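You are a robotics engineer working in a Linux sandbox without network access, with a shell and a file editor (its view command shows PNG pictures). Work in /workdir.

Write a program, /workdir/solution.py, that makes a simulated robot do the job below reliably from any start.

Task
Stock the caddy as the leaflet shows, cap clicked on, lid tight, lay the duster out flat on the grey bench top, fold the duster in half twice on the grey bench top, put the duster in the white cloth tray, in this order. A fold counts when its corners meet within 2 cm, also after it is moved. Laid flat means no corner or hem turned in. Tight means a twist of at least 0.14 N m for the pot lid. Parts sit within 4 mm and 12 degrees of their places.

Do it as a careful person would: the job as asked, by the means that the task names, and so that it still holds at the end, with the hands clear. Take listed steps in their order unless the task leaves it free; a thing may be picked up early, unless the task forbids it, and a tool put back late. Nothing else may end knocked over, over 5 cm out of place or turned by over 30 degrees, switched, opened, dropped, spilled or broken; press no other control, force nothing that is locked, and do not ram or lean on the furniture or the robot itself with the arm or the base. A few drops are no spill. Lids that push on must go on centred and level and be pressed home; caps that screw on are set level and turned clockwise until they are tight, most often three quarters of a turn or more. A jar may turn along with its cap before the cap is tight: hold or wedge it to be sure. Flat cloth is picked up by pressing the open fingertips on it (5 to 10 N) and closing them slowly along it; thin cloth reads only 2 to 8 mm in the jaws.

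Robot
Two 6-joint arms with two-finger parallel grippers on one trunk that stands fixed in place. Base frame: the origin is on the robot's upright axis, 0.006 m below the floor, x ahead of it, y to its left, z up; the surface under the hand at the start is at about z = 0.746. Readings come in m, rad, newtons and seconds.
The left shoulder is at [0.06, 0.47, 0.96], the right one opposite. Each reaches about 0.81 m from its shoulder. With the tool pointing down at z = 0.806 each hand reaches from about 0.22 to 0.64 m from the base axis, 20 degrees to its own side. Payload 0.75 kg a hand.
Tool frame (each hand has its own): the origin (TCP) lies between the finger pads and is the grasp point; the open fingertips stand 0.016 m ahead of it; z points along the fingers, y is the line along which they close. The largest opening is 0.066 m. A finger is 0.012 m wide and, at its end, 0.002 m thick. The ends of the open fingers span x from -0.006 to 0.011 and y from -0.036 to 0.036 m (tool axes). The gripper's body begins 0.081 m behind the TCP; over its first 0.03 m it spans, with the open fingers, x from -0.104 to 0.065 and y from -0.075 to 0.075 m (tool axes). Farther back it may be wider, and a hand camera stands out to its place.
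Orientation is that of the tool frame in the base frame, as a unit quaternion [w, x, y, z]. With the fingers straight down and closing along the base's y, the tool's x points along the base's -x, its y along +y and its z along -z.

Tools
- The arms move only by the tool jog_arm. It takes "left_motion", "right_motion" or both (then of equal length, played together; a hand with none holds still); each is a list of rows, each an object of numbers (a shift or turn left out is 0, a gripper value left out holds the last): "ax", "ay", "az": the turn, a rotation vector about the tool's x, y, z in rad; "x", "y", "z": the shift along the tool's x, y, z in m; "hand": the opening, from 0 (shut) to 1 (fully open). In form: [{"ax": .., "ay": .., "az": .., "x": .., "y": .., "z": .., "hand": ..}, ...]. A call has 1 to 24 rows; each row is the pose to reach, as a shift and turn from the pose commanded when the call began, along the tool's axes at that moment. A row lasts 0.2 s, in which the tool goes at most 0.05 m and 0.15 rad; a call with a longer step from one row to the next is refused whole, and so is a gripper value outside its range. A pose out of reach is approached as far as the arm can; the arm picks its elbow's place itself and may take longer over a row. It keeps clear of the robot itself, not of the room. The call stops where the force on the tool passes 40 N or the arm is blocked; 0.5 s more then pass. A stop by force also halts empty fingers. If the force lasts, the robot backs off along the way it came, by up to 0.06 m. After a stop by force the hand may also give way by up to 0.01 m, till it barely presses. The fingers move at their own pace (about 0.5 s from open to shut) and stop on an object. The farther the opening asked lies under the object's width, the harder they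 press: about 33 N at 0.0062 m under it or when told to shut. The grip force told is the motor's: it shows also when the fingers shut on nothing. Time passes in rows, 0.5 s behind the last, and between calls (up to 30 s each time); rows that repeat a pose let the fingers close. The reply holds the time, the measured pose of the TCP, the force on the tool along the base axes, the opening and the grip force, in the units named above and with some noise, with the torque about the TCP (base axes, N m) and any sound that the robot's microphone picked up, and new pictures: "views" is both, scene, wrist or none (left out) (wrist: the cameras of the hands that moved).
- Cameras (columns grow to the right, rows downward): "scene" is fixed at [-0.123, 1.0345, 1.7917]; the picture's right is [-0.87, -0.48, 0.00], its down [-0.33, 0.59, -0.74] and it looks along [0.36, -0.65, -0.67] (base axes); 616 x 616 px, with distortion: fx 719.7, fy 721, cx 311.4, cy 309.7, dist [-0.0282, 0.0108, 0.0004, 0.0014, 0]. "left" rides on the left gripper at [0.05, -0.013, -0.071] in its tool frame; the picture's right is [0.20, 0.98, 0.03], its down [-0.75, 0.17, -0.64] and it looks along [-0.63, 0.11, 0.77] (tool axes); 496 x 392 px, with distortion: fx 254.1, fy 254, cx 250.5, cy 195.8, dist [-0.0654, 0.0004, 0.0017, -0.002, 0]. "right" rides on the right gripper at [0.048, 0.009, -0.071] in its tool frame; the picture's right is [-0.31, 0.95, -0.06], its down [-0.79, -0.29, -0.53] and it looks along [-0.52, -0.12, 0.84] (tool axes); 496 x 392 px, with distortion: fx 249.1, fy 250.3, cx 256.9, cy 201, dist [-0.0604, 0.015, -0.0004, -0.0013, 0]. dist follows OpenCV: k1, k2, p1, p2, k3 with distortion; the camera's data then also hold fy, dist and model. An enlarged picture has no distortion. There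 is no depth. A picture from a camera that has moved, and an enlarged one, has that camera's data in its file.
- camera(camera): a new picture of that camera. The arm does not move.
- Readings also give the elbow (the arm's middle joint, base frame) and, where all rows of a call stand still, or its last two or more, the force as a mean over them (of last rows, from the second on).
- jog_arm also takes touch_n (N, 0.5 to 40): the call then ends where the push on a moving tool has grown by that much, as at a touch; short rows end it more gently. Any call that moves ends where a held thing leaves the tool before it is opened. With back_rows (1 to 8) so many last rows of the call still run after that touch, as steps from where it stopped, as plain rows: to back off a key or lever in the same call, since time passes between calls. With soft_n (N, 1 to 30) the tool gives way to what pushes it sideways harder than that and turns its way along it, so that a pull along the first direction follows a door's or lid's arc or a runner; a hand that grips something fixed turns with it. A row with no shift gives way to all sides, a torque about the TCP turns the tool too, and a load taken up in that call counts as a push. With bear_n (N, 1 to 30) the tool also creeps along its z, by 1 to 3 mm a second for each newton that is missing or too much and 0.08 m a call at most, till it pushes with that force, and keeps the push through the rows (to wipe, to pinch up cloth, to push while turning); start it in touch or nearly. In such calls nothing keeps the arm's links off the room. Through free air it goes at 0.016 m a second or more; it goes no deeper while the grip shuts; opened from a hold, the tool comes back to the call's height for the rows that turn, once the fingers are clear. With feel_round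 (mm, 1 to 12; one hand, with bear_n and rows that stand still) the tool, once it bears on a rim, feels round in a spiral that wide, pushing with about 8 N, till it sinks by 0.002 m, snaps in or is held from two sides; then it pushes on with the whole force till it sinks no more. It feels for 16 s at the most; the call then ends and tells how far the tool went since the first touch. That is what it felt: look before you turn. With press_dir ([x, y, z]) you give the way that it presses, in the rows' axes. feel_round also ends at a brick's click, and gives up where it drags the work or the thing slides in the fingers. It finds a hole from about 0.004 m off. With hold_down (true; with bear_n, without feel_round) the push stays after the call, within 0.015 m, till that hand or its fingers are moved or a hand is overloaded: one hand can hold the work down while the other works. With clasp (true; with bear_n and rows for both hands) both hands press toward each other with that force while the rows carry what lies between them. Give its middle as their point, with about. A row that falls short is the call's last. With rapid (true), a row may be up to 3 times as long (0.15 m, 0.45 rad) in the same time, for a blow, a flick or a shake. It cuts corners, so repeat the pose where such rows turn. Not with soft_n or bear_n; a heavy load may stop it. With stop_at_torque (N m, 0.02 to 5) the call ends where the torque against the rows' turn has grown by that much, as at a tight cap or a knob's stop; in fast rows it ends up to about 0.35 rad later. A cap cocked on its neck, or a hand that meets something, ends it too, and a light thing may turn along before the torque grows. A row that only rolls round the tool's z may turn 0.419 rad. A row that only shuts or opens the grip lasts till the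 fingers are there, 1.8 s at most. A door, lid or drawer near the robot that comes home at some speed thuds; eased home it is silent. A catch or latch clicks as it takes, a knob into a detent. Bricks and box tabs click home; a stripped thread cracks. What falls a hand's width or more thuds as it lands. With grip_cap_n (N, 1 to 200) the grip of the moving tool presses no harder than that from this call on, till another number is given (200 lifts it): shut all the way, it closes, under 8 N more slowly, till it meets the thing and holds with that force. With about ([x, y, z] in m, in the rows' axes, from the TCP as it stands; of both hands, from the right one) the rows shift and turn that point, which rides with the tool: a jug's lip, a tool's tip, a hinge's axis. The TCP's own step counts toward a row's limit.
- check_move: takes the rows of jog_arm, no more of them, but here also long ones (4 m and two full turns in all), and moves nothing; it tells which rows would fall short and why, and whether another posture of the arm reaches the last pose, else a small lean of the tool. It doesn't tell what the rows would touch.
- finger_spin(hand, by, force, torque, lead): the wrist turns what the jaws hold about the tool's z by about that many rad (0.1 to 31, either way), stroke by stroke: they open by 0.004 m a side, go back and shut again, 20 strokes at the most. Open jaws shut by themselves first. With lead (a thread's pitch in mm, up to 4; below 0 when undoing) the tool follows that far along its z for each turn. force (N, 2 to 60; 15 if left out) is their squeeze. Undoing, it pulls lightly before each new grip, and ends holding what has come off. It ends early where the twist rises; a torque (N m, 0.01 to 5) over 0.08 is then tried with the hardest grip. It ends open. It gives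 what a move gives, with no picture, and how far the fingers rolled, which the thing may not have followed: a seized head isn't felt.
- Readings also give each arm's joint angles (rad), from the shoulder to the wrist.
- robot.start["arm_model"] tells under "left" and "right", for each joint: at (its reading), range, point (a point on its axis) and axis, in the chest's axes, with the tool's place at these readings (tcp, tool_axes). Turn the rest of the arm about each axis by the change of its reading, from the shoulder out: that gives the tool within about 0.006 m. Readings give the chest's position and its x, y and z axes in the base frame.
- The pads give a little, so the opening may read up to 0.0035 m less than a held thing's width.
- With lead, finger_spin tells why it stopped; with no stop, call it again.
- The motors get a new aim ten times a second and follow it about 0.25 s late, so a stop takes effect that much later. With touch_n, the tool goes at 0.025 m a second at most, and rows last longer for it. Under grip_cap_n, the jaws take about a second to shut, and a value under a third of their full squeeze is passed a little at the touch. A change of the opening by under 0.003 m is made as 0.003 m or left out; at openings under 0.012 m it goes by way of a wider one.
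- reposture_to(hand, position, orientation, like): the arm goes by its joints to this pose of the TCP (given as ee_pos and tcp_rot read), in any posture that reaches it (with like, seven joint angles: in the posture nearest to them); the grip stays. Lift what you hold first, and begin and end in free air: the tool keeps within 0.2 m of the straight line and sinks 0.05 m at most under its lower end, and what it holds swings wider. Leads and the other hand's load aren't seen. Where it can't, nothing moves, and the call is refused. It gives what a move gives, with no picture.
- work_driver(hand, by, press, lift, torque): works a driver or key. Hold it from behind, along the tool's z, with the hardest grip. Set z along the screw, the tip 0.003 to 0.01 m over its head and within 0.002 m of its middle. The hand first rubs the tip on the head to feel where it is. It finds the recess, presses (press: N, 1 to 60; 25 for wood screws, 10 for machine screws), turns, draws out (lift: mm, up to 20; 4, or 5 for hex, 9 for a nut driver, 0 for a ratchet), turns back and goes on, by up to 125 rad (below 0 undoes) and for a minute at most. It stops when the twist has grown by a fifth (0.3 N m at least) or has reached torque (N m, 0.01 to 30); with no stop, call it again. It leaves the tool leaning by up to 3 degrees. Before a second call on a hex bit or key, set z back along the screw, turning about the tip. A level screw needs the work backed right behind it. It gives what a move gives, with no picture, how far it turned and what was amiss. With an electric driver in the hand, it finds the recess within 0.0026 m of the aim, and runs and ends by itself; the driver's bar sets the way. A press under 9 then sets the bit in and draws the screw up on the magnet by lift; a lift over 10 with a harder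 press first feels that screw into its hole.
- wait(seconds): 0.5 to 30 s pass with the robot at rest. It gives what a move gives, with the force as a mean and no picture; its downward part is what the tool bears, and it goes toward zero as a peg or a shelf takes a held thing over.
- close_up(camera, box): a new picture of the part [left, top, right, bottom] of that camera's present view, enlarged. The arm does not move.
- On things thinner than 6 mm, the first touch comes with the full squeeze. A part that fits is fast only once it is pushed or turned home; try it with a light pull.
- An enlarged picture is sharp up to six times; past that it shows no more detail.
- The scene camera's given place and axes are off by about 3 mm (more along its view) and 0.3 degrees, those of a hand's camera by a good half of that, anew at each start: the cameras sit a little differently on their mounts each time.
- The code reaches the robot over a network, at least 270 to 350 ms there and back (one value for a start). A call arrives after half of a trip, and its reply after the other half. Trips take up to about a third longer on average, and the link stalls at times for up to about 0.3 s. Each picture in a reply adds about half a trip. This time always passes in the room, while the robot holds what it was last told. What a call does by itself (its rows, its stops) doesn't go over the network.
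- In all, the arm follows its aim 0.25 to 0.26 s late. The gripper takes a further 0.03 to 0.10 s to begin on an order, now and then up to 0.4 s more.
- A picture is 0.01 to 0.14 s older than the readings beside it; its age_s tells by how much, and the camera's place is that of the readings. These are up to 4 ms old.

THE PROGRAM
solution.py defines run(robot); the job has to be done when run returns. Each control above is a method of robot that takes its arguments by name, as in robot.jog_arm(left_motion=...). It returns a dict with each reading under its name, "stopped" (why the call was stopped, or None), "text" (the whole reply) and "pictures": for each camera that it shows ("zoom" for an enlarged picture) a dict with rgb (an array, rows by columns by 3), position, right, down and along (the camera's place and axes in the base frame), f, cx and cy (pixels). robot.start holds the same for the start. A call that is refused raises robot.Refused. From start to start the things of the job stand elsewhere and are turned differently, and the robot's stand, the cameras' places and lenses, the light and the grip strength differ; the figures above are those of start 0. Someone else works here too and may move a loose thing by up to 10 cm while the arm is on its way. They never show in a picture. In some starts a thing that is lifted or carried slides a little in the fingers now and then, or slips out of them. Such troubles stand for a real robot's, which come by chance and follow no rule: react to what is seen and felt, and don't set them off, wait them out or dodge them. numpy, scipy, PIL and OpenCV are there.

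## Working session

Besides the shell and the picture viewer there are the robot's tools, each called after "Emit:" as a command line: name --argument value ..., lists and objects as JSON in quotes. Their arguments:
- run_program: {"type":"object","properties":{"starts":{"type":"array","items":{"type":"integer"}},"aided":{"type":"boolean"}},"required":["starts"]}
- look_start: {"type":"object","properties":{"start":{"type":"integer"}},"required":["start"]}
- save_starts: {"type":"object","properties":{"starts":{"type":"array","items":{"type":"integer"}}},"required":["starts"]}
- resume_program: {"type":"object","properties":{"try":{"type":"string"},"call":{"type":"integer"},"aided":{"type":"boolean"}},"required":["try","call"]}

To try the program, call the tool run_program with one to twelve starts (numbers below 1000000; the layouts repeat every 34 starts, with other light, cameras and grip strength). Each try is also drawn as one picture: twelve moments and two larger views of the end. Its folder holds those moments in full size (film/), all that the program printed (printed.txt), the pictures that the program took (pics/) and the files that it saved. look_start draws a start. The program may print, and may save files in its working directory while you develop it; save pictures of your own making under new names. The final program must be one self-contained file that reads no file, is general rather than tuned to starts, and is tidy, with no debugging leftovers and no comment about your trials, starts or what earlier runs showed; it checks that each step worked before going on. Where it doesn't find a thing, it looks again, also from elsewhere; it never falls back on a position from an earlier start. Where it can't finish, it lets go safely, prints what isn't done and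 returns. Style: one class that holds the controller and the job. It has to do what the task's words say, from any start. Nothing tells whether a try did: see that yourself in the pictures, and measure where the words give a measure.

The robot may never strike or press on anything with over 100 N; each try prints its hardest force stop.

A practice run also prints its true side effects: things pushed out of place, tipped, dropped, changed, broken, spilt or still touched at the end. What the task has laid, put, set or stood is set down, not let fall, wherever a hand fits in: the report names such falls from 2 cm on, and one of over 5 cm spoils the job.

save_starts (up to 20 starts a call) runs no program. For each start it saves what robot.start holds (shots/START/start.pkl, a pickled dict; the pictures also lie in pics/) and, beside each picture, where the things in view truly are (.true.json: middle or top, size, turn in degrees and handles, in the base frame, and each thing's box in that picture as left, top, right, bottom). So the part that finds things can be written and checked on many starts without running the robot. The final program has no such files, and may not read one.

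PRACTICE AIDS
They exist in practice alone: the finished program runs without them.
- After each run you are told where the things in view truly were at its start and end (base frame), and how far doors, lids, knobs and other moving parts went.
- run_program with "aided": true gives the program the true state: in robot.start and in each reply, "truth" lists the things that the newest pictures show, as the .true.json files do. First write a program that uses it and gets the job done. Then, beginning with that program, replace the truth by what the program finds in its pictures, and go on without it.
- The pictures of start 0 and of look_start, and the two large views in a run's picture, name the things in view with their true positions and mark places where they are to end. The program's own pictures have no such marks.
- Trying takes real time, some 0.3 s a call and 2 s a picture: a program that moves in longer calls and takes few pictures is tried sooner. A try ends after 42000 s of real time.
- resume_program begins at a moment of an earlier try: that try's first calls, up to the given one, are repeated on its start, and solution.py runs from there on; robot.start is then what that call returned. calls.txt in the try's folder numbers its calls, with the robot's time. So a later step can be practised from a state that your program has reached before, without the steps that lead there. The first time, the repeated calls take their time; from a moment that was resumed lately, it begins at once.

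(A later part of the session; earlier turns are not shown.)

```bash
cd /workdir && n=$(grep -n "def take_aim" src/70_cloth.py | cut -d: -f1); sed -n "$((n+371)),\$p" src/70_cloth.py
```

```text
        paths = [[self.side_hold(hand, corner, stop, steeper) for stop, steeper in
                  zip(stops, ndimage.maximum_filter1d([self.side_room(hand, corner, stop)[1] for stop in stops], 3))]
                 for hand, corner in corners.items()]
        return [dict(zip(corners, poses)) for poses in zip(*paths)]

    def side_stroke(self, corners, stops):
        """Open or shut the hands as they go through some stops."""
        stops = np.vstack([stops, stops[-1]])
        self.press(self.side_path(corners, stops), stops[:, 3], 0.0)

    def arc(self):
        """The stops of hands that turn the duster's near end over for its next fold."""
        half, (slant, drawn, _) = DUSTER_SIZE[self.folds] / 2, FOLDS[self.folds]
        return np.array([(max(half - (half - END_INSET) * np.cos(angle) - drawn, END_INSET), ENTRY[-1, 1],
                          0.003 + 0.002 * (1 + self.folds) * angle + (half - END_INSET) * (0.81 * sine + 0.2 * sine ** 4),
                          0.0, slant, 0.83 + (slant - 0.5) * sine ** 2, min(angle, 0.97 * np.pi))
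                         for angle in np.linspace(0, np.pi, 13) for sine in [np.sin(angle)]])

    def can_fold(self, corners, most=0.5):
        """Whether both hands have room to fold the duster by some near corners, being steeper by so much at most."""
        return all(room > 0.004 and steeper <= most for stop in [*self.arc()[-1] + LEAVING[3:], *ENTRY, *self.arc()]
                   for hand, corner in corners.items() for room, steeper in [self.side_room(hand, corner, stop)])

    def folding_place(self, start):
        """The place nearest to a start where the duster lies ready for its next fold and leaves both hands room."""
        size, options = np.array([DUSTER_SIZE[self.folds], DUSTER_SIZE[1 - self.folds] / (1 + self.folds), 0]), []
        for x, y, yaw in itertools.product(np.arange(0.385 + 0.02 * self.folds, 0.52, 0.015),
                                           np.arange(-7, 8) * 0.0125 * (1 + self.folds), np.arange(-3, 4) * 0.15):
            frame = pose(about_z(yaw), [x, y, self.level])
            room = self.room_round(carry(frame, even_ring(box_corners(size)[:4], 0.034)))
            reach = max(length(flat(carry(frame, size * [0.5, -0.5 * SENSE[hand], 0]) - SHOULDER[hand])) for hand in HANDS)
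            if room > 0.006:
                cost = (0.8 + 2.2 * self.folds) * reach + length(frame[:3, 3] - start) + 0.1 * abs(yaw)
                options.append((5 * min(room, 0.03) - cost, frame))
        options.sort(key=lambda option: -option[0])
        for (doubt, most), (_, frame) in itertools.product(((0.02, 0.15), (0.01, 0.35), (0.0, 0.5)), options[:150]):
            if self.can_fold({hand: frame @ pose(np.eye(3), (size / 2 + doubt * EY) * [-1, -SENSE[hand], 0]) for hand in HANDS}, most):
                self.note('folding place', most, frame[:2, 3], bearing(frame[:, 0]))  #D
                return frame
        raise RuntimeError("there is no room for the next fold")

    def swivel(self, rim):
        """Slide and turn the duster toward the place for its next fold; in two goes if its corners would brush something."""
        def room(end):
            return self.room_round(np.vstack([carry(between(frame, end, part) @ inverse(frame), rim) for part in np.arange(1, 7) / 6]), 0.09)

        frame = self.frame_of(rim, self.place["duster"][:3, 0] if self.folds else max(np.diff(rim_box(rim), axis=0), key=length))
        goal = self.folding_place(frame[:3, 3])
        if not self.folds:
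            goal = goal @ pose(about_z(np.copysign(np.pi / 2, frame[:3, 0] @ goal[:3, 1])), 0)
        ends = [pose(between(frame, goal, part)[:3, :3], goal[:3, 3] - back * EX)
                for part, back in ((1.0, 0.0), (0.6, 0.0), (0.6, 0.02), (0.6, 0.045), (0.3, 0.0))]
        if not any(self.shift_duster(rim, frame, end) for end in sorted(ends[:4], key=lambda end: -min(room(end), 0.004)) + ends[4:]):
            raise RuntimeError("the duster is out of reach")

    def raise_rucks(self, stances, corners, slack):
        """Push up a ruck in each side of the duster; the fingertips stay on it."""
        outward = {hand: -corners[hand][:3, 0] for hand in stances}
        self.touch_down(self.raised(stances, 0.0, outward, OPENING / 2), OPENING)
        self.stroke(stances, OPENING - slack * np.r_[0, 0, np.linspace(0, 1, 5), 1], 4.5, outward)

    def ruck_sides(self, rim):
        """Raise a ruck near each near corner; gives the corners, the stances and how each hand's camera sees them shifted."""
        corners = self.corners_of(rim, -1)
        middle = between(*corners.values(), 0.5)

        def keeps_to_its_half(hand, tips):
            return (SENSE[hand] * carry(inverse(middle) @ tips, hand_points(OPENING) - TIPS)[:, 1]).max() < -0.008

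        pair = self.pair_up({hand: [option for option in self.stances(hand, carry(corner, [0.13, 0.014 * SENSE[hand], 0]), corner[:3, 0])
                                    if keeps_to_its_half(hand, option[1][0])] for hand, corner in corners.items()})
        if not pair:
            raise RuntimeError("the duster's sides are out of reach")
        stances = self.take_aim(pair[1], rim)
        self.raise_rucks(stances, corners, 0.022 - 0.004 * self.folds)
        return corners, stances, {hand: tips @ inverse(pair[1][hand]) for hand, tips in stances.items()}

    def find_ruck(self, hand, corner):
        """Where the duster's side stands highest off the bench: how far from a corner, how far inward and how high."""
        along, heights = np.arange(0.04, 0.17, 0.0005), np.arange(-0.015, 0.035, 0.0005)
        view, grid = self.look(hand), carry(corner, along[:, None, None] * EX + np.outer(heights, UP))
        lit = sample(tint(view, "cloth") * view["hsv"][..., 1:].prod(2), project(view, grid))
        cloth = lit > 0.2 * lit.max()
        if cloth.any(1).mean() < 0.5:
            raise RuntimeError("the duster is not where it was")
        along, edge = along[cloth.any(1)], heights[cloth.argmax(1)][cloth.any(1)]
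        foot = np.max([slope * along + np.percentile(edge - slope * along, 5) for slope in np.linspace(-0.2, 0.2, 21)], 0)
        room = ndimage.gaussian_filter1d(ndimage.minimum_filter1d(edge - foot, 13), 4)
        best, eye = (room * (np.abs(along - 0.1) < 0.04)).argmax(), carry(inverse(corner), view["eye"])
        im = (sample(view['image'], project(view, grid)) * 150).clip(0, 255).astype(np.uint8)[cloth.any(1)]; im[range(len(along)), ((foot + room + .015) / .0005).astype(int).clip(0, 99)] = (0, 0, 255); im[best, ::4] = (255, 0, 0); cv2.imwrite(f'fit_{self.n:03d}_ruck.jpg', cv2.resize(im.transpose(1, 0, 2)[::-1, :, ::-1], None, fx=2, fy=2))  #D
        self.note('   ruck', hand, along[best], foot[best], room[best], self.own())  #D
        return along[best], foot[best] * abs(eye[1]) / (eye[2] - foot[best]), room[best]

    def finger_covered(self, hand):
        """Whether cloth lies on the tip of a hand's lower finger."""
        spots = [(0.002, -SENSE[hand] * self.width(hand) / 2, -back) for back in np.arange(0.0, 0.009, 0.001)]
        view = self.look(hand)
        self.note('   covered', hand, sample(tint(view, "cloth"), project(view, carry(self.tips(hand), spots)))); self.draw(view, lambda eye: [(np.array(spots),)], self.tips(hand), 'tip')  #D
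        return sample(tint(view, "cloth"), project(view, carry(self.tips(hand), spots))).mean() > 0.5

    def enter_ruck(self, hand, stance, corner):
        """Take a hand off the ruck that it has raised and put a finger under it; a ruck that is too low is raised more."""
        for again in range(4):
            if again:
                self.hover_over(self.raised({hand: stance}, 0.06), OPENING, True)
                self.raise_rucks({hand: stance}, {hand: corner}, 0.018 + 0.004 * again)
            self.sweep([self.raised({hand: self.tips(hand)}, 0.05)], 0.015, touching=False)
            outlook = self.side_path({hand: corner}, ENTRY[:2])
            self.hover_over(outlook[0], ENTRY[0, 3], True)
            self.sweep(outlook[1:], 0.012, touching=False)
            along, inward, height = self.find_ruck(hand, corner)
            if height > 0.004:
                entry = self.side_path({hand: corner}, ENTRY[2:-1] + [along - ENTRY[2, 0], inward] @ np.eye(2, 7))
                for stop in entry[:3]:
                    self.sweep([stop], 0.012, touching=False)
                    self.note('   near', (self.tips(hand) - stop[hand])[:3, 3] * 1000, self.force(hand))  #D
                self.sweep(entry[3:], 0.006)
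                if self.finger_covered(hand):
                    return True
                self.sweep(entry[-2::-1], 0.012)
        return False

    def take_side(self, hand, corner):
        """Slide the finger that is under the duster's side to a corner, and shut the hand if it gets there.

        Gives the corner as it has come to lie and how far it stands out beyond the fingers.
        """
        for left in (1, 0):
            self.sweep(self.side_path({hand: corner}, ENTRY[-1:]), 0.008)
            end = self.overhang(hand, corner)
            self.note('   slid', hand, end, self.own())  #D
            if end < END_INSET + 0.008 or not left:
                break
            corner = corner @ pose(np.eye(3), max(END_INSET - end, -0.025) * EX)
        if end < END_INSET + 0.016:
            self.side_stroke({hand: corner}, np.linspace(ENTRY[-1], self.arc()[0], 8))
        return corner, end

    def holds_layers(self, hand):
        """Whether a hand holds every layer of the duster: after the first fold, more than it held for that one."""
        if not self.holds_cloth(hand):
            return False
        width = np.mean([self.width(hand)] + [self.call("wait", seconds=0.5)[hand + "_grip_width"] for _ in range(3)])
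        self.note('   layers', hand, width)  #D
        if not self.folds:
            self.ply = min(self.ply, max(width, 0.0016))
        return not self.folds or width > self.ply + 0.0003 - 0.0001 * self.pulls

    def take_sides(self, rim):
        """Take the duster's near corners from the sides, one hand after the other, so that one always holds it in place.

        Gives how each hand's own camera sees the duster shifted, the corners and how far they stand out; or None.
        """
        (corners, stances, aims), near, ends = self.ruck_sides(rim), {}, {}
        for hand in HANDS:
            if self.enter_ruck(hand, stances[hand], aims[hand] @ corners[hand]):
                near[hand], ends[hand] = self.take_side(hand, aims[hand] @ corners[hand])
            if not self.holds_layers(hand):
                self.pulls += 1
                for other, corner in near.items():
                    self.leave_sides({other: corner}, self.arc()[0] + self.width(other) * np.eye(7)[3])
                self.note('NO GRIP', hand)  #D
                return self.sweep([self.raised({other: self.tips(other) for other in HANDS}, 0.05)], touching=False)
        return aims, near, ends

    def leave_sides(self, corners, stop):
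        """Open the hands at a stop and draw them out to the sides."""
        self.side_stroke(corners, stop + LEAVING[:3])
        self.sweep(self.side_path(corners, stop + LEAVING[3:]), 0.012, touching=False)

    def overhang(self, hand, corner):
        """How far the duster's end stands out beyond the finger that is under it near a corner."""
        finger = flat(carry(self.tips(hand), -SENSE[hand] * self.width(hand) / 2 * EY)) + (self.level + 0.005) * UP
        beyond = np.arange(0.08, 0.0, -0.001)
        grid = carry(pose(corner[:3, :3], finger), np.outer(np.arange(0, 0.022, 0.002), SENSE[hand] * EY) - beyond[:, None, None] * EX)
        covered = np.median(self.cloth_chart([self.look(hand)], grid), 1) > 0.3
        return beyond[covered.argmax()] if covered.any() else 0.0

    def fold(self, rim):
        """Take the duster's near end from both sides and turn it over onto the far end."""
        arc, grips = self.arc(), self.take_sides(rim)
        if not grips:
            return
        aims, near, ends = grips
        for hand in HANDS: self.note('GRIP', hand, self.width(hand), ends[hand], self.in_tool(hand))  #D
        for done, lifted in ((0, 2), (2, 6)):
            self.sweep(self.side_path(near, arc[done + 1:lifted + 1]), 0.014)
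            if not all(map(self.holds_cloth, HANDS)):
                self.note('NO HOLD', lifted)  #D
                self.sweep(self.side_path(near, arc[lifted - 1::-1]), 0.014)
                return self.leave_sides(near, arc[0])
        _, drawn, offset = FOLDS[self.folds]
        far = {hand: aims[hand] @ corner @ pose(np.eye(3), offset - (arc[-1, 0] + ends[hand]) * EX)
               for hand, corner in self.track(self.corners_of(rim - 0.8 * drawn * near["left"][:3, 0], 1)).items()}
        self.place["duster"] = between(*far.values(), 0.5) @ pose(about_z(-np.pi / (2 - self.folds)), (0.75 * DUSTER_SIZE[self.folds] - drawn) * EX)
        self.folds, self.pulls = self.folds + 1, 0
        self.sweep(self.side_path(far, arc[7:]), 0.013)
        self.snap('down', self.place["duster"][:3, 3], (0.3, 0.38, 0.1)); self.note('steeper', [[round(self.side_room(h, far[h], s)[1] * 10) for s in arc] for h in HANDS])  #D
        self.leave_sides(far, arc[-1])

    def fold_duster(self):
        """Lay the duster out flat and fold it twice; each look at it tells what is to be done next."""
        for _ in range(30):
            rim = self.see_duster()
            self.mark('seen')  #D
            folds = next((folds for folds in range(self.folds + 1) if self.lies_square(rim, folds)), None)
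            if folds is None:
                self.spread(rim)
                continue
            self.folds, near = folds, self.corners_of(rim, -1)
            if folds == 2:
                return
            if (length((near["left"] - near["right"])[:, 3]) < 0.31) == folds and self.can_fold(near):
                self.fold(rim)
            else:
                self.swivel(rim)
        raise RuntimeError("the duster is not folded")

    # ------------------------------------------------------------ putting away

    def find_tray(self):
        """Take the tray's place and turn from above; gives the hand's view of it, or None if it is too far."""
        for _ in range(3):
            if "tray" not in self.place:
                self.locate("tray")
            guess = self.place["tray"][:3, 3]
            hand = self.nearer_hand(guess)
            if not self.hover(hand, guess, 0.39):
                return None
            view = self.look(hand)
            score, self.place["tray"] = match_tray(view, guess)
            self.note('tray', score, self.miss('tray', self.place["tray"])); self.draw(view, outline_of("tray"), self.place["tray"], 'tray')  #D
            if score < 0.3:
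                self.refute("tray")
            elif length(self.place["tray"][:3, 3] - guess) < 0.05:
                return view
        raise RuntimeError("the tray was not found")

    def shove(self, rim, hand, goal):
        """Slide and turn the folded duster with one hand, as far toward a pose as the arm allows."""
        frame = self.frame_of(rim, self.place["duster"][:3, 0])
        step = six_of(inverse(frame) @ goal)
        for part in (1.0, 0.6, 0.3, 0.0):
            goal = frame @ nudge(step * [0, 0, part, 1, 1, 0])
            moves = [between(frame, goal, part) @ inverse(frame) for part in (0.5, 1.0)]
            for _, path in self.stances(hand, frame[:3, 3], ANY_WAY, moves):
                stances = {hand: path[0]}
                self.take_aim(stances, rim)
                self.place["duster"] = goal
                return self.rub(stances, frame, goal, 0.06, 3.0)
        raise RuntimeError("the duster is out of reach")

    def pat(self, rim):
        """Press on the corners of the folded duster's open end, where the top layer tends to curl up."""
        frame = self.frame_of(rim, self.place["duster"][:3, 0])
        for corner in sorted(rim_box(rim), key=lambda corner: corner @ frame[:3, 0])[:2]:
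            options = [(merit, {hand: path[0]}) for hand in HANDS
                       for merit, path in self.stances(hand, corner + 0.018 * unit(frame[:3, 3] - corner), ANY_WAY, width=0.016)[:1]]
            if options:
                self.rub(self.take_aim(max(options, key=lambda option: option[0])[1], rim), frame, frame, 0.012, 5.0)

    def towpath(self, nose, via):
        """The poses of the folded duster's nose as it is towed by way of a place into the middle of the tray."""
        middle = self.place["tray"][:3, 3]
        way = unit(middle - via)
        for _ in range(3):
            stops = np.array([nose[:3, 3], carry(nose, 0.04 * EX), via, middle + 0.077 * way])
            gone = np.r_[0, np.cumsum(length(np.diff(stops, axis=0)))]
            spots = np.transpose([np.interp(np.linspace(0, gone[-1], 40), gone, column) for column in stops.T])
            poses = [nose]
            for spot in spots[1:]:
                way = unit(spot - carry(poses[-1], -0.09 * EX))
                poses.append(pose(about_z(bearing(way)), spot))
        return poses

    def tow_duster(self, rim, hand):
        """Take the folded duster by its last crease and draw it over the rim into the tray."""
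        tray, frame = self.place["tray"], self.frame_of(rim, self.place["duster"][:3, 0])
        nose = frame @ pose(np.eye(3), (DUSTER_SIZE[1] / 4 - 0.036) * EX)
        vias = tray[:3, 3] + np.vstack([far * heading(np.arange(48) * np.pi / 24) for far in (0.06, 0.1, 0.15, 0.2)])
        paths = [self.towpath(nose, via) for via in vias
                 if length(flat(via - SHOULDER[hand])) < 0.72 and unit(tray[:3, 3] - via) @ unit(via - nose[:3, 3]) > -0.2]
        for path in sorted(paths, key=lambda path: abs(path[-1][:3, 0] @ tray[:3, 1]) + 30 * length(path[20][:3, 3] - path[19][:3, 3])):
            gone = np.arange(40) * length(path[20][:3, 3] - path[19][:3, 3])
            heights = np.minimum(0.016 + 0.7 * gone, np.interp(gone[::-1], (0.0, 0.012, 0.025, 0.045), (0.008, 0.045, 0.07, 0.09)))
            moves = [shifted(stop, height * UP) @ inverse(nose) for stop, height in zip(path, heights)]
            options = self.stances(hand, nose[:3, 3], nose[:3, 0], [shifted(stop, 0.04 * UP) @ inverse(nose) for stop in path[3::4]])
            if options:
                break
        else:
            raise RuntimeError("the tray is out of reach")
        self.note('tow', path[-1][:3, 0] @ tray[:3, 1], [p[:2, 3] for p in path[::13]], 'lean', np.arccos(-options[0][1][0][2, 2]))  #D
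        tips = shifted(self.take_aim({hand: options[0][1][0]}, rim)[hand], 0.005 * UP)
        self.pinch({hand: pose(turn(0.1 * nose[:3, 1]) @ tips[:3, :3], tips[:3, 3])}, 0.048, 3.0, {hand: nose[:3, 0]})
        self.snap('gripped', frame[:3, 3], (0.3, 0.2, 0.04))  #D
        self.place["duster"] = pose(path[-1][:3, :3], tray[:3, 3])
        self.sweep([{hand: move @ tips} for move in moves], 0.016)
        self.play({hand: [self.aim[hand]] * 3}, {hand: 0.03})
        self.sweep([self.raised({hand: self.tips(hand)}, 0.08)], touching=False)

    def see_in_tray(self):
        """The duster's rim as a hand's camera sees it from above, if its middle is in the tray."""
        view, middle = self.find_tray(), self.place["tray"][:3, 3] + TRAY_FLOOR * UP
        if view is None:
            raise RuntimeError("the tray is out of reach")
        grid = level_grid(middle + 0.008 * UP, 0.24, 0.0015)
        rim = rim_of(np.maximum(self.cloth_chart([view], grid), 0), grid - 0.004 * UP)
        if rim is not None: self.cloth_note([view], rim)  #D
        return rim if rim is not None and length(rim.mean(0) - middle) < 0.08 else None

    def put_away(self):
        """Turn the folded duster's last crease toward the tray, tow it in, slide it clear of the walls and pat it down."""
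        self.find_tray()
        hand, tray = self.nearer_hand(self.place["tray"][:3, 3]), self.place["tray"]
        start = carry(self.site, [-0.01, -0.06 * SENSE[hand], 0])
        entry = min(carry(tray, [0.12 * EX, -0.12 * EX]), key=lambda end: length(end - start))
        start, patted = pose(about_z(bearing(entry - start)), start), self.mishaps > 1
        for attempt in range(9):
            rim = self.see_in_tray() if length(self.place["duster"][:3, 3] - tray[:3, 3]) < 0.1 else None
            if rim is not None:
                tray = self.place["tray"]
                self.note('in tray', outside_box(*carry(inverse(tray), rim).T[:2], TRAY_SIZE).max())  #D
                if outside_box(*carry(inverse(tray), rim).T[:2], TRAY_SIZE).max() > (0.0 if self.mishaps or attempt > 4 else -0.005):
                    self.shove(rim, hand, tray @ pose(about_z(np.pi * (tray[:3, 0] @ self.place["duster"][:3, 0] < 0)), 0))
                elif patted:
                    return
                else:
                    self.pat(rim)
                    patted = True
                continue
            rim = self.see_duster()
            miss = six_of(inverse(start) @ self.frame_of(rim, self.place["duster"][:3, 0]))
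            if abs(miss[2]) > 0.3 or length(miss[3:]) > 0.04:
                self.shove(rim, hand, start)
                continue
            if not self.mishaps:
                self.pat(rim)
            self.tow_duster(rim, hand)
        raise RuntimeError("the duster is not in the tray")
```

```bash
cd /workdir && export PYTHONPATH=$PYTHONPATH:. && cat > tmp/e.py <<'EOF'
from dev.ed import *
sub('70_cloth.py','''        for _ in range(30):
            rim = self.see_duster()
''','''        for look in range(30):
            if (self.pulls or self.mishaps and not look) and self.refind_caddy() > 0.015:
                self.clear_site()
            rim = self.see_duster()
''')
EOF
python tmp/e.py; python build.py -; cat tmp/tuck2.py; cat tmp/looks.py; grep -n "cloth area\|pinch\|LAY\|PULL\|SWIVEL\|FAILED" runs/147_start137/notes.txt | cut -c1-190 | head -60; python - <<'EOF'
import re
s=open('src_bak_146/70_cloth.py').read()
i=s.index('def untuck');print(s[i:i+4500].split('\n    def ')[0])
EOF
```

```text
UNKNOWN in_tool
unused: {'work'} set()
import glob,re,sys,numpy as np,collections
def short(o):
    o=np.array(o,float)[:,:2];d=lambda a,b:np.linalg.norm(o[a%4]-o[b%4]);nom=[357,272,357,272]
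    s=[nom[i]-d(i,i+1) for i in range(4)];dg=[449-d(i,i+2) for i in range(4)]
    return s,dg
for d in sorted(sum((glob.glob(f'runs/{g}') for g in sys.argv[1:]),[])):
    try:T=open(d+'/notes.txt').read().split('\n')
    except: continue
    out=[];prev=None;held=None;hems=[];grips=[]
    for l in T:
        m=re.search(r'(\[\[.*?\]\])',l)
        if '] hem ' in l: hems.append([float(x) for x in re.findall(r'-?\d+\.\d*(?:e-?\d+)?',l.split('hem')[1])])
        if '] grips ' in l: grips.append(([float(x) for x in re.findall(r'-?\d+\.\d*',l.split('grips')[1])],l.endswith('True')))
        if '] cloth area' in l and m:
            o=np.array(eval(m[1]));a=float(l.split('area')[1].split()[0])
            if held is not None and grips and prev is not None:
                g=np.array(grips[-1][0][:4]).reshape(2,2)*1000;e=[np.linalg.norm(prev[:,:2]-p,axis=1) for p in g]
                H=sorted(hems,reverse=True);h=H[len(grips)-1] if len(grips)<=len(H) else H[0]
                out.append(f"{''.join(f'{x.argmin()}'+('*' if x.min()>17 else '') for x in e)}({h[3]:.1f},{h[6]:.1f}){'' if len(grips)==1 else f'#{len(grips)}:{H[0][0]-h[0]:.1f}'}>{a*100:.0f}".replace('0.','.'))
            prev=o;held=None;hems=[];grips=[]
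        if 'SNAP hanging' in l and m: held=1
    if len(out)>=4: print(d[5:],' '.join(out[:14]))
# top-down montage of the looks at the duster in an unaided run
from dev.util import *
run=sys.argv[1];lo,hi=(int(a) for a in (sys.argv[2:4] or (0,30)))
fs=sorted(glob.glob(f'runs/{run}/pics/*.png'),key=lambda f:int(f.split('/')[-1].split('_')[0]));num=lambda f:int(f.split('/')[-1].split('_')[0])
def ld(f):
    p=json.load(open(f[:-3]+'json'));p['rgb']=cv2.imread(f)[...,::-1];return make_view(p,camera_pose(p),np.full(3,155.))
ims=[]
for a,b in zip(fs,fs[1:]):
    if a.endswith('left.png') and b.endswith('right.png') and num(b)==num(a)+1 and num(a)>300:
        va,vb=ld(a),ld(b)
        if min(va['eye'][2],vb['eye'][2])<1.05: continue
        im=np.hstack([topdown(v,[.44,0,.745],.26,.0019)[:270,:270] for v in (va,)]);cv2.putText(im,str(num(a)),(3,14),0,.5,(255,0,0));ims.append(im)
print(len(ims));ims=ims[lo:hi];ims+=[ims[0]*0]*(-len(ims)%7)
cv2.imwrite('tmp/o.png',np.vstack([np.hstack(ims[i:i+7]) for i in range(0,len(ims),7)]))
225:[412 742.9] cloth area 0.298 sides [166. 170. 190. 183.] dent 43 | (0.29, 55) [[468, -11, 1], [476, -126, 18], [622, -86, 1], [596, 37, 1]] ('GAP', [136, 152, 116, 125, 171, 203])
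227:[412 742.9] PULL left [ 0.47 -0.01] [-0.15  0.18] False
229:[421 763.6] cloth area 0.467 sides [219. 213. 218. 247.] dent 21 | (0.47, 48) [[337, 169, 1], [370, -34, 11], [570, -29, 1], [575, 105, 1]] ('GAP', [246, 200, 205, 134, 305, 247])
231:[421 763.6] PULL right [ 0.38 -0.02] [-0.05 -0.1 ] False
233:[430 783.3] cloth area 0.548 sides [238. 220. 217. 247.] dent 19 | (0.54, 44) [[316, 111, 1], [324, -128, 1], [564, -39, 1], [563, 120, 1]] ('GAP', [247, 255, 239, 159, 289, 344])
240:[437 797.0] pinch left 0.04 4.5 0.0026 [-3.1  1.4  7.3] [-1.67 -3.88  4.86] [347.37  68.34] lean 0.42
241:[437 797.0] pinch right 0.04 4.5 0.0023 [-1.  -0.8  1.5] [-0.13  1.05  4.46] [358.49 -79.83] lean 0.0
242:[438 797.0]    SNAP pinched [[351, 85, 0], [368, -87, 1], [563, -42, 1], [558, 123, 1]] [0.0026, 0.0023] [4, 4]
252:[448 813.2] LAY 0.272 False
255:[458 832.2] cloth area 0.967 sides [351. 266. 356. 272.] dent 18 | (0.96, 23) [[296, 209, 1], [292, -134, 1], [542, -151, 1], [544, 202, 1]] 
264:[465 844.4] pinch right 0.04 4.5 0.0019 [3.9 2.8 0. ] [ 3.26 -2.18  2.77] [ 502.3  -106.69] lean 0.14
265:[465 844.4] pinch left 0.04 4.5 0.0022 [ 3.8 -2.1 -1.1] [-0.38  0.88  1.78] [502.29 155.66] lean 0.0
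266:[470 852.7] pinch right 0.051 6.0 0.0022 [ 5.2  4.3 -2.7] [ 0.05 -2.02  3.11] [491.89 -95.71] lean 0.14
267:[471 852.7]    SNAP pinched [[295, 200, 3], [293, -142, 1], [495, -100, 1], [509, 165, 1]] [0.0022, 0.0022] [1, 3]
273:[477 863.1] LAY 0.272 True
276:[488 883.2] cloth area 0.949 sides [353. 261. 342. 277.] dent 25 | (0.94, 20) [[267, 176, 1], [341, -145, 1], [549, -150, 1], [534, 196, 1]] 
289:[488 883.2] SWIVEL 0.3 [0.04 0.  ] 0.11
292:[498 901.0] cloth area 0.958 sides [349. 261. 352. 277.] dent 24 | (0.95, 14) [[263, 133, 1], [417, -156, 1], [630, -109, 6], [516, 218, 1]] 
301:[505 913.4] pinch right 0.04 4.5 0.002 [ 6.5  2.4 -0.7] [ 5.41 -4.25  5.48] [580.82 -76.64] lean 0.56
302:[505 913.4] pinch left 0.04 4.5 0.0023 [ 6.9 -4.8 -1.1] [-0.62  0.27  2.  ] [493.16 159.87] lean 0.0
303:[510 921.9] pinch right 0.051 6.0 0.0086 [ 3.9  2.6 -2.4] [1.78 0.23 5.5 ] [567.49 -69.48] lean 0.56
304:[511 921.9]    SNAP pinched [[264, 133, 1], [415, -159, 1], [579, -78, 1], [491, 175, 1]] [0.0023, 0.0086] [2, 5]
311:[518 934.2] LAY 0.272 True
316:[532 961.5] cloth area 1.004 sides [356. 276. 358. 275.] dent 26 | (1.0, 13) [[268, 201, 1], [316, -128, 1], [553, -149, 2], [539, 205, 3]] 
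326:[539 974.1] pinch right 0.04 4.5 0.002 [ 4.7  2.7 -0.9] [ 0.91 -3.71  2.81] [ 510.57 -106.86] lean 0.14
327:[539 974.1] pinch left 0.04 4.5 0.0022 [ 3.7 -1.3 -1.3] [-0.4   0.84  2.04] [498.04 158.64] lean 0.0
328:[544 982.6] pinch right 0.051 6.0 0.0022 [ 5.7  4.5 -3.8] [-0.16  1.33  5.96] [499.53 -96.52] lean 0.14
329:[545 982.6]    SNAP pinched [[272, 195, 1], [326, -130, 1], [500, -95, 2], [501, 174, 1]] [0.0022, 0.0022] [2, 5]
335:[551 993.0] LAY 0.272 True
340:[568 1028.0] cloth area 0.989 sides [356. 266. 357. 277.] dent 25 | (0.98, 13) [[281, 213, 1], [318, -121, 1], [550, -140, 4], [550, 207, 2]] 
356:[568 1028.0] SWIVEL 0.3 [ 0.04 -0.04] 0.11
359:[578 1045.4] cloth area 0.986 sides [356. 270. 354. 275.] dent 28 | (0.97, 11) [[276, 135, 1], [397, -173, 1], [628, -133, 4], [533, 201, 3]] 
370:[585 1058.6] pinch left 0.04 4.5 0.002 [0.2 1.1 3. ] [2.12 2.9  1.61] [500.59 149.88] lean 0.0
371:[585 1058.6] pinch right 0.04 4.5 0.0019 [3.1 7.5 0.1] [-3.28  1.63  3.9 ] [327.06 101.78] lean 0.42
372:[590 1067.0] pinch left 0.051 6.0 0.0019 [ 0.2 -0.2 -0.8] [-1.97 -1.02  2.25] [493.36 136.6 ] lean 0.0
373:[590 1067.0] pinch right 0.051 6.0 0.002 [ 1.   2.8 -2.1] [-3.57  1.79  4.16] [339.85  93.71] lean 0.42
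374:[595 1075.3] pinch left 0.062 7.5 0.0031 [-4.1  3.7 -0.1] [ 2.61 -1.77  4.64] [486.14 123.31] lean 0.0
375:[596 1075.3]    SNAP pinched [[320, 103, 1], [393, -163, 1], [625, -127, 4], [496, 133, 1]] [0.0031, 0.002] [4, 4]
378:[599 1082.6] LAY 0.354 True
383:[616 1116.0] cloth area 0.99 sides [343. 278. 366. 276.] dent 26 | (0.97, 19) [[238, -152, 11], [566, -87, 1], [572, 150, 3], [244, 106, 1]] 
391:[623 1129.2] pinch left 0.04 4.5 0.002 [ 4.3 -2.1  0.5] [0.44 4.62 2.65] [529.01 105.52] lean 0.14
392:[623 1129.2] pinch right 0.04 4.5 0.0028 [ 2.   6.4 -0.6] [-1.48 -0.79  2.34] [291.81  68.48] lean 0.14
393:[628 1137.6] pinch left 0.051 6.0 0.0022 [ 3.2 -1.3 -1.7] [-1.39 -1.42  5.09] [519.27  93.94] lean 0.14
394:[629 1137.6]    SNAP pinched [[249, -149, 12], [569, -70, 1], [521, 105, 1], [276, 78, 2]] [0.0022, 0.0028] [5, 2]
400:[636 1150.3] LAY 0.272 True
405:[652 1185.7] cloth area 1.001 sides [354. 279. 357. 273.] dent 26 | (0.98, 12) [[547, -151, 8], [495, 174, 1], [262, 197, 2], [279, -156, 4]] 
415:[652 1185.7] SWIVEL 0.0 [0.   0.04] 0.11
420:[662 1204.7] cloth area 0.997 sides [352. 277. 357. 275.] dent 25 | (0.98, 11) [[547, -114, 8], [494, 209, 2], [259, 231, 2], [283, -121, 4]] 
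428:[669 1217.1] pinch left 0.04 4.5 0.0022 [ 2.  -3.  -3.3] [ 1.12 -0.03  3.98] [300.07 186.58] lean 0.0
429:[669 1217.1] pinch right 0.04 4.5 0.002 [ 2.3  2.8 -2.7] [-0.39 -0.24  2.21] [319.96 -73.39] lean 0.0
430:[674 1225.8] pinch right 0.051 6.0 0.0024 [ 2.3  4.3 -1.5] [-1.39 -0.4   1.89] [329.28 -61.48] lean 0.0
431:[675 1225.8]    SNAP pinched [[545, -122, 6], [493, 208, 1], [302, 193, 1], [317, -72, 3]] [0.0022, 0.0024] [3, 1]
436:[680 1235.2] LAY 0.272 True
441:[696 1268.5] cloth area 1.006 sides [355. 278. 359. 275.] dent 25 | (0.99, 11) [[539, -172, 7], [517, 157, 1], [282, 196, 2], [274, -156, 4]] 
450:[696 1268.5] SWIVEL 0.0 [0.04 0.  ] 0.11
455:[706 1286.9] cloth area 0.985 sides [347. 279. 353. 274.] dent 26 | (0.97, 12) [[566, -174, 8], [544, 150, 2], [313, 190, 2], [305, -156, 4]] 
468:[706 1286.9] SWIVEL -0.3 [0. 0.] 0.11
471:[716 1304.5] cloth area 0.988 sides [348. 277. 357. 273.] dent 25 | (0.97, 12) [[516, -204, 8], [578, 121, 1], [365, 215, 2], [272, -122, 4]] 
482:[723 1317.2] pinch right 0.04 4.5 0.0018 [-0.8 -2.   2.9] [ 0.83 -1.65  2.69] [ 496.19 -149.14] lean 0.14
483:[723 1317.2] pinch left 0.04 4.5 0.0022 [-0.8  0.5 -0.9] [1.03 2.52 3.59] [545.   106.52] lean 0.14
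def untuck(self, rim, hand, side):
        """Run a finger along under the duster's side and out at a corner that is tucked under; the other hand holds it down."""
        near, stances, aims = self.ruck_sides(rim)
        if self.enter_ruck(hand, stances.pop(hand), aims[hand] @ near[hand]):
            corner = aims[hand] @ self.corners_of(rim, side)[hand]
            U = np.array([(a, b, h, w, -0.3, 0.68, 0.0) for a, b, h, w in V['U']]) * [-side, 1, 1, 1, -side, 1, 1]
            for stop, u in zip(self.side_path({hand: corner}, U), U):
                if abs(u[3] - self.width(hand)) > 0.01:
                    self.side_stroke({hand: corner}, np.linspace(last, u, 8))
                else:
                    self.sweep([stop], 0.01)
                last = u
                self.peek(hand)  #D
        self.sweep([self.raised({hand: self.tips(hand)}, 0.05)], touching=False)
        self.stroke(stances, OPENING - np.linspace(0.022, 0, 5), 3.0, {other: -near[other][:3, 0] for other in stances})
        self.sweep([self.raised({other: self.tips(other) for other in stances}, 0.05)], touching=False)
```

```bash
cd /workdir && export PYTHONPATH=$PYTHONPATH:. && cat > tmp/q.py <<'EOF'
from dev.util import *
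Vs=views('147_start137');L=pickle.load(open('runs/147_start137/log.pkl','rb'))
j=state('147_start137','532_seen');ims=[]
for n,p,h in ((412,(.476,-.126),.1),(421,(.37,-.034),.1),(430,(.324,-.128),.1),(458,(.292,-.134),.06),(488,(.33,-.14),.06),(532,(.306,-.128),.06),(568,(.31,-.121),.06),(652,(.505,.184),.06)):
    e=Vs[n if p[1]<0 else n-1];im=topdown(load(e),[*p,j.level],h,h/160)[:320,:320].copy();cv2.putText(im,str(n),(3,14),0,.5,(255,0,0));ims.append(im)
cv2.imwrite('tmp/o.png',np.vstack([np.hstack(ims[i:i+4]) for i in (0,4)]))
EOF
python tmp/q.py; python tmp/tuck2.py '13[3-9]_*' '14*'
```

```text
133_start138 01(.7,.1)>84 30(.8,.8)>101 12(.9,.8)>101 01(.9,.9)>100 23(.8,.8)>101 30(.7,.9)>100 30(.9,.6)>100 23(.8,.4)>98 23(.6,.8)#2:.2>95 23(.5,.8)#2:1.7>94 01*(.9,.0)#2:1.6>94 2*3(.7,.7)>98 23(.2,.8)#2:.8>97 01*(.8,.0)#2:2.5>97
133_start139 01(.8,.1)>84 2*3*(.8,.7)>87 01(.7,.5)>100 01(.9,.7)#2:.1>100 01(.9,.9)#2:.5>100 23*(.9,.3)#2:1.4>99 01(.9,.5)>100 01(.7,.8)#2:.0>101
133_start140 0*1(.6,.0)>84 2*3(.9,.9)>92 01(.8,.8)>96 23(.8,.8)>99
133_start143 30(.8,.9)>100 23(.9,.8)>87 23(.8,.8)>92 01*(.7,.7)#2:.3>101
133_start147 01(.6,.2)>88 01(.9,.7)#2:.2>98 23(.9,.9)>100 12(.9,.8)#2:.1>100 23(.8,.9)>100 01(.8,.8)>99
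140_start150 01(.5,.4)>77 01(.7,.2)>81 30(.8,.8)>100 30(.8,.7)#2:.6>98 23(.6,.8)>97 23(.3,.8)#2:1.1>98 30(.8,.9)>100 30(.8,.9)>99 01(.9,.4)>100 23(.6,.7)>97 01*(.9,.0)#2:1.4>96 01(.8,.2)#2:1.2>98 01(.9,.5)#2:.8>102
140_start154 01(.2,.2)>90 01(.9,.7)#2:1.2>96 12*(.8,.6)#2:1.0>97 2*3(.4,.9)#3:2.5>87 30(.9,.9)>98 01(.6,.8)>99 01(.8,.7)#2:1.0>98 01(.9,.7)>98 01(.9,.7)>98 12*(.8,.1)>88 01(.8,.3)>90 01(.9,.6)>97 2*3*(.1,.0)>90 01*(.9,.0)>93
147_start137 01(.8,.0)>97 23(.9,.8)>95 23(.8,.8)>100 23(.8,.9)#2:.0>99 30(.8,.9)>99 23(.8,.0)>100 23(.9,.8)>101 01*(.9,.1)>96 23(1.0,.6)>100 23(1.0,.8)>100 30(.8,.9)>100 23(.6,.7)>99 30(.7,.9)>99 30(.9,.8)>100
147_start147 01(.8,.3)>80 23*(.1,.6)>98 12(.9,.8)>100 23(.8,.5)>100 23(.9,.8)>101 30(.7,.9)>95 01(.3,.8)>100 12(.8,.9)>98 23(.9,.5)>101
147_start167 01(.7,.0)>98 23(.8,.9)>98 01(.8,.9)>100 23(.7,.8)#2:.3>58 10(.8,.8)>100
147_start203 13*(.0,.0)>61 13*(.0,.0)#3:.3>66 12*(.2,.2)#2:.5>75 2*3*(.4,.4)#3:2.6>68 0*1(.1,.5)>82 23(.7,.5)>98 30(.8,.9)>97 30(.8,.7)>101 23(.5,.6)>94 01(.5,.9)>77 23*(.7,.1)#2:1.1>84 0*1*(.0,.6)>83 23(.9,.7)>82 0*1*(.7,.1)>89
147_start211 01(.6,.0)#2:.1>86 30(.8,.7)>93 30(.9,.8)#2:.4>95 2*3*(.8,.9)#9:.0>88 1*2(.4,.7)#2:.2>92 30(.8,.8)>100 30(.7,.9)>93 1*2*(.9,.9)#10:.0>100
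```

View /workdir/tmp/o.png

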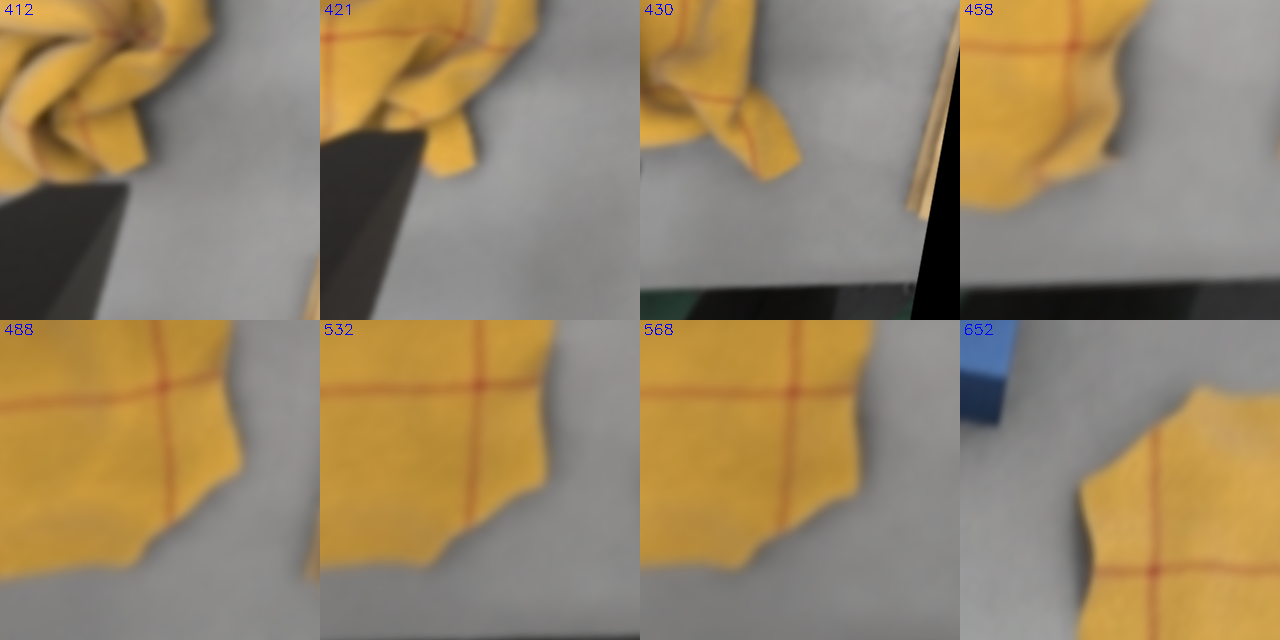

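```bash
cd /workdir && ls -d runs/14[1-6]* runs/13[4-9]*; for r in runs/14[3-6]*; do echo == $r; grep "cloth area\|VARIANT\|FAILED\|covered\|Error" $r/notes.txt | cut -c1-170 | head -12; done; ls -t tmp/*.py | head -30; grep -ln "smooth\|turn_over\|turned_over" src_bak*/70_cloth.py tmp/*.py | head -20
```

```text
runs/134_start138
runs/135_start134
runs/136_start134
runs/137_start134
runs/138_start134
runs/139_start134
runs/141_start122
runs/141_start144
runs/141_start150
runs/141_start153
runs/141_start160
runs/141_start178
runs/142_start200
runs/142_start201
runs/142_start202
runs/142_start203
runs/142_start204
runs/142_start205
runs/142_start206
runs/142_start207
runs/142_start208
runs/142_start209
runs/142_start210
runs/142_start211
runs/143_start154
runs/144_start154
runs/145_start154
runs/146_start154
== runs/143_start154
VARIANT kind='untuck'
[670 1277.3] cloth area 0.978 sides [358. 272. 350. 275.] dent 31 | (0.97, 17) [[343, 222, 4], [314, -130, 5], [549, -122, 7], [569, 159, 3]] 
[709 1361.6]    covered left [1. 1. 1. 1. 1. 1. 1. 1. 1.]
[732 1397.6] cloth area 0.905 sides [350. 273. 321. 261.] dent 18 | (0.9, 24) [[373, 218, 3], [319, -124, 4], [551, -115, 6], [618, 168, 1]] 
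[769 1475.3]    covered right [1. 1. 1. 1. 1. 1. 1. 1. 1.]
[793 1512.7] cloth area 0.893 sides [341. 256. 326. 275.] dent 23 | (0.89, 17) [[372, 215, 3], [351, -132, 4], [565, -140, 4], [618, 161, 1]] 
== runs/144_start154
VARIANT kind='wait'
[670 1277.3] cloth area 0.978 sides [359. 272. 351. 275.] dent 31 | (0.97, 17) [[343, 222, 4], [314, -130, 5], [549, -122, 7], [569, 159, 3]] 
[710 1493.2] cloth area 0.967 sides [356. 274. 352. 269.] dent 32 | (0.96, 16) [[370, 216, 1], [308, -127, 5], [547, -127, 7], [572, 155, 3]] 
== runs/145_start154
VARIANT U=[(.11,.035,.004,.05),(.075,.05,.003,.05),(.04,.045,.002,.05),(.015,.02,.002,.05),(-.015,-.01,.003,.05)]
[670 1277.3] cloth area 0.978 sides [359. 272. 351. 275.] dent 31 | (0.97, 17) [[343, 222, 4], [314, -130, 5], [549, -122, 7], [569, 159, 3]] 
[704 1349.3]    covered right [1. 1. 1. 1. 1. 1. 1. 1. 1.]
[720 1374.6] cloth area 0.904 sides [342. 250. 339. 280.] dent 32 | (0.89, 21) [[342, 215, 3], [382, -134, 4], [578, -112, 7], [573, 164, 3]] 
[736 1404.8]    covered left [1. 1. 1. 1. 1. 1. 1. 1. 1.]
[752 1429.9] cloth area 0.841 sides [346. 248. 323. 253.] dent 23 | (0.84, 24) [[426, 225, 3], [380, -125, 5], [577, -133, 7], [612, 140, 3]] 
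== runs/146_start154
VARIANT U=[(.11,.035,.004,.05),(.08,.048,.004,.05),(.08,.048,.004,.004),(.04,.045,.004,.004),(.015,.025,.004,.004),(-.015,0,.004,.004)]
[670 1277.3] cloth area 0.978 sides [359. 272. 351. 275.] dent 31 | (0.97, 17) [[343, 222, 4], [314, -130, 5], [549, -122, 7], [569, 159, 3]] 
[695 1327.9]    covered right [1. 1. 1. 1. 1. 1. 1. 1. 1.]
[713 1356.6] cloth area 0.919 sides [357. 258. 336. 268.] dent 25 | (0.91, 14) [[342, 212, 3], [384, -138, 4], [603, -107, 6], [570, 165, 2]] 
[749 1436.2]    covered left [0.93 0.57 0.48 0.48 0.33 0.25 0.24 0.27 0.26]
[765 1471.6]    covered left [1.   0.91 0.44 0.13 0.04 0.   0.   0.   0.  ]
[772 1483.9] cloth area 0.882 sides [339. 271. 336. 248.] dent 25 | (0.88, 20) [[356, 202, 3], [392, -143, 4], [609, -104, 6], [553, 170, 2]] 
tmp/q.py
tmp/e.py
tmp/z1.py
tmp/t2.py
tmp/t1.py
tmp/l2.py
tmp/l1.py
tmp/tilt.py
tmp/u1.py
tmp/u2.py
tmp/t9.py
tmp/tuck2.py
tmp/z7.py
tmp/looks.py
tmp/t8.py
tmp/t7.py
tmp/t6.py
tmp/t5.py
tmp/t4.py
tmp/t3.py
tmp/z6.py
tmp/z5.py
tmp/gap2.py
tmp/z4.py
tmp/z3.py
tmp/e1.py
tmp/t44.py
tmp/t43.py
tmp/t42.py
tmp/t41.py
src_bak_093/70_cloth.py
tmp/k3.py
tmp/w4.py
```

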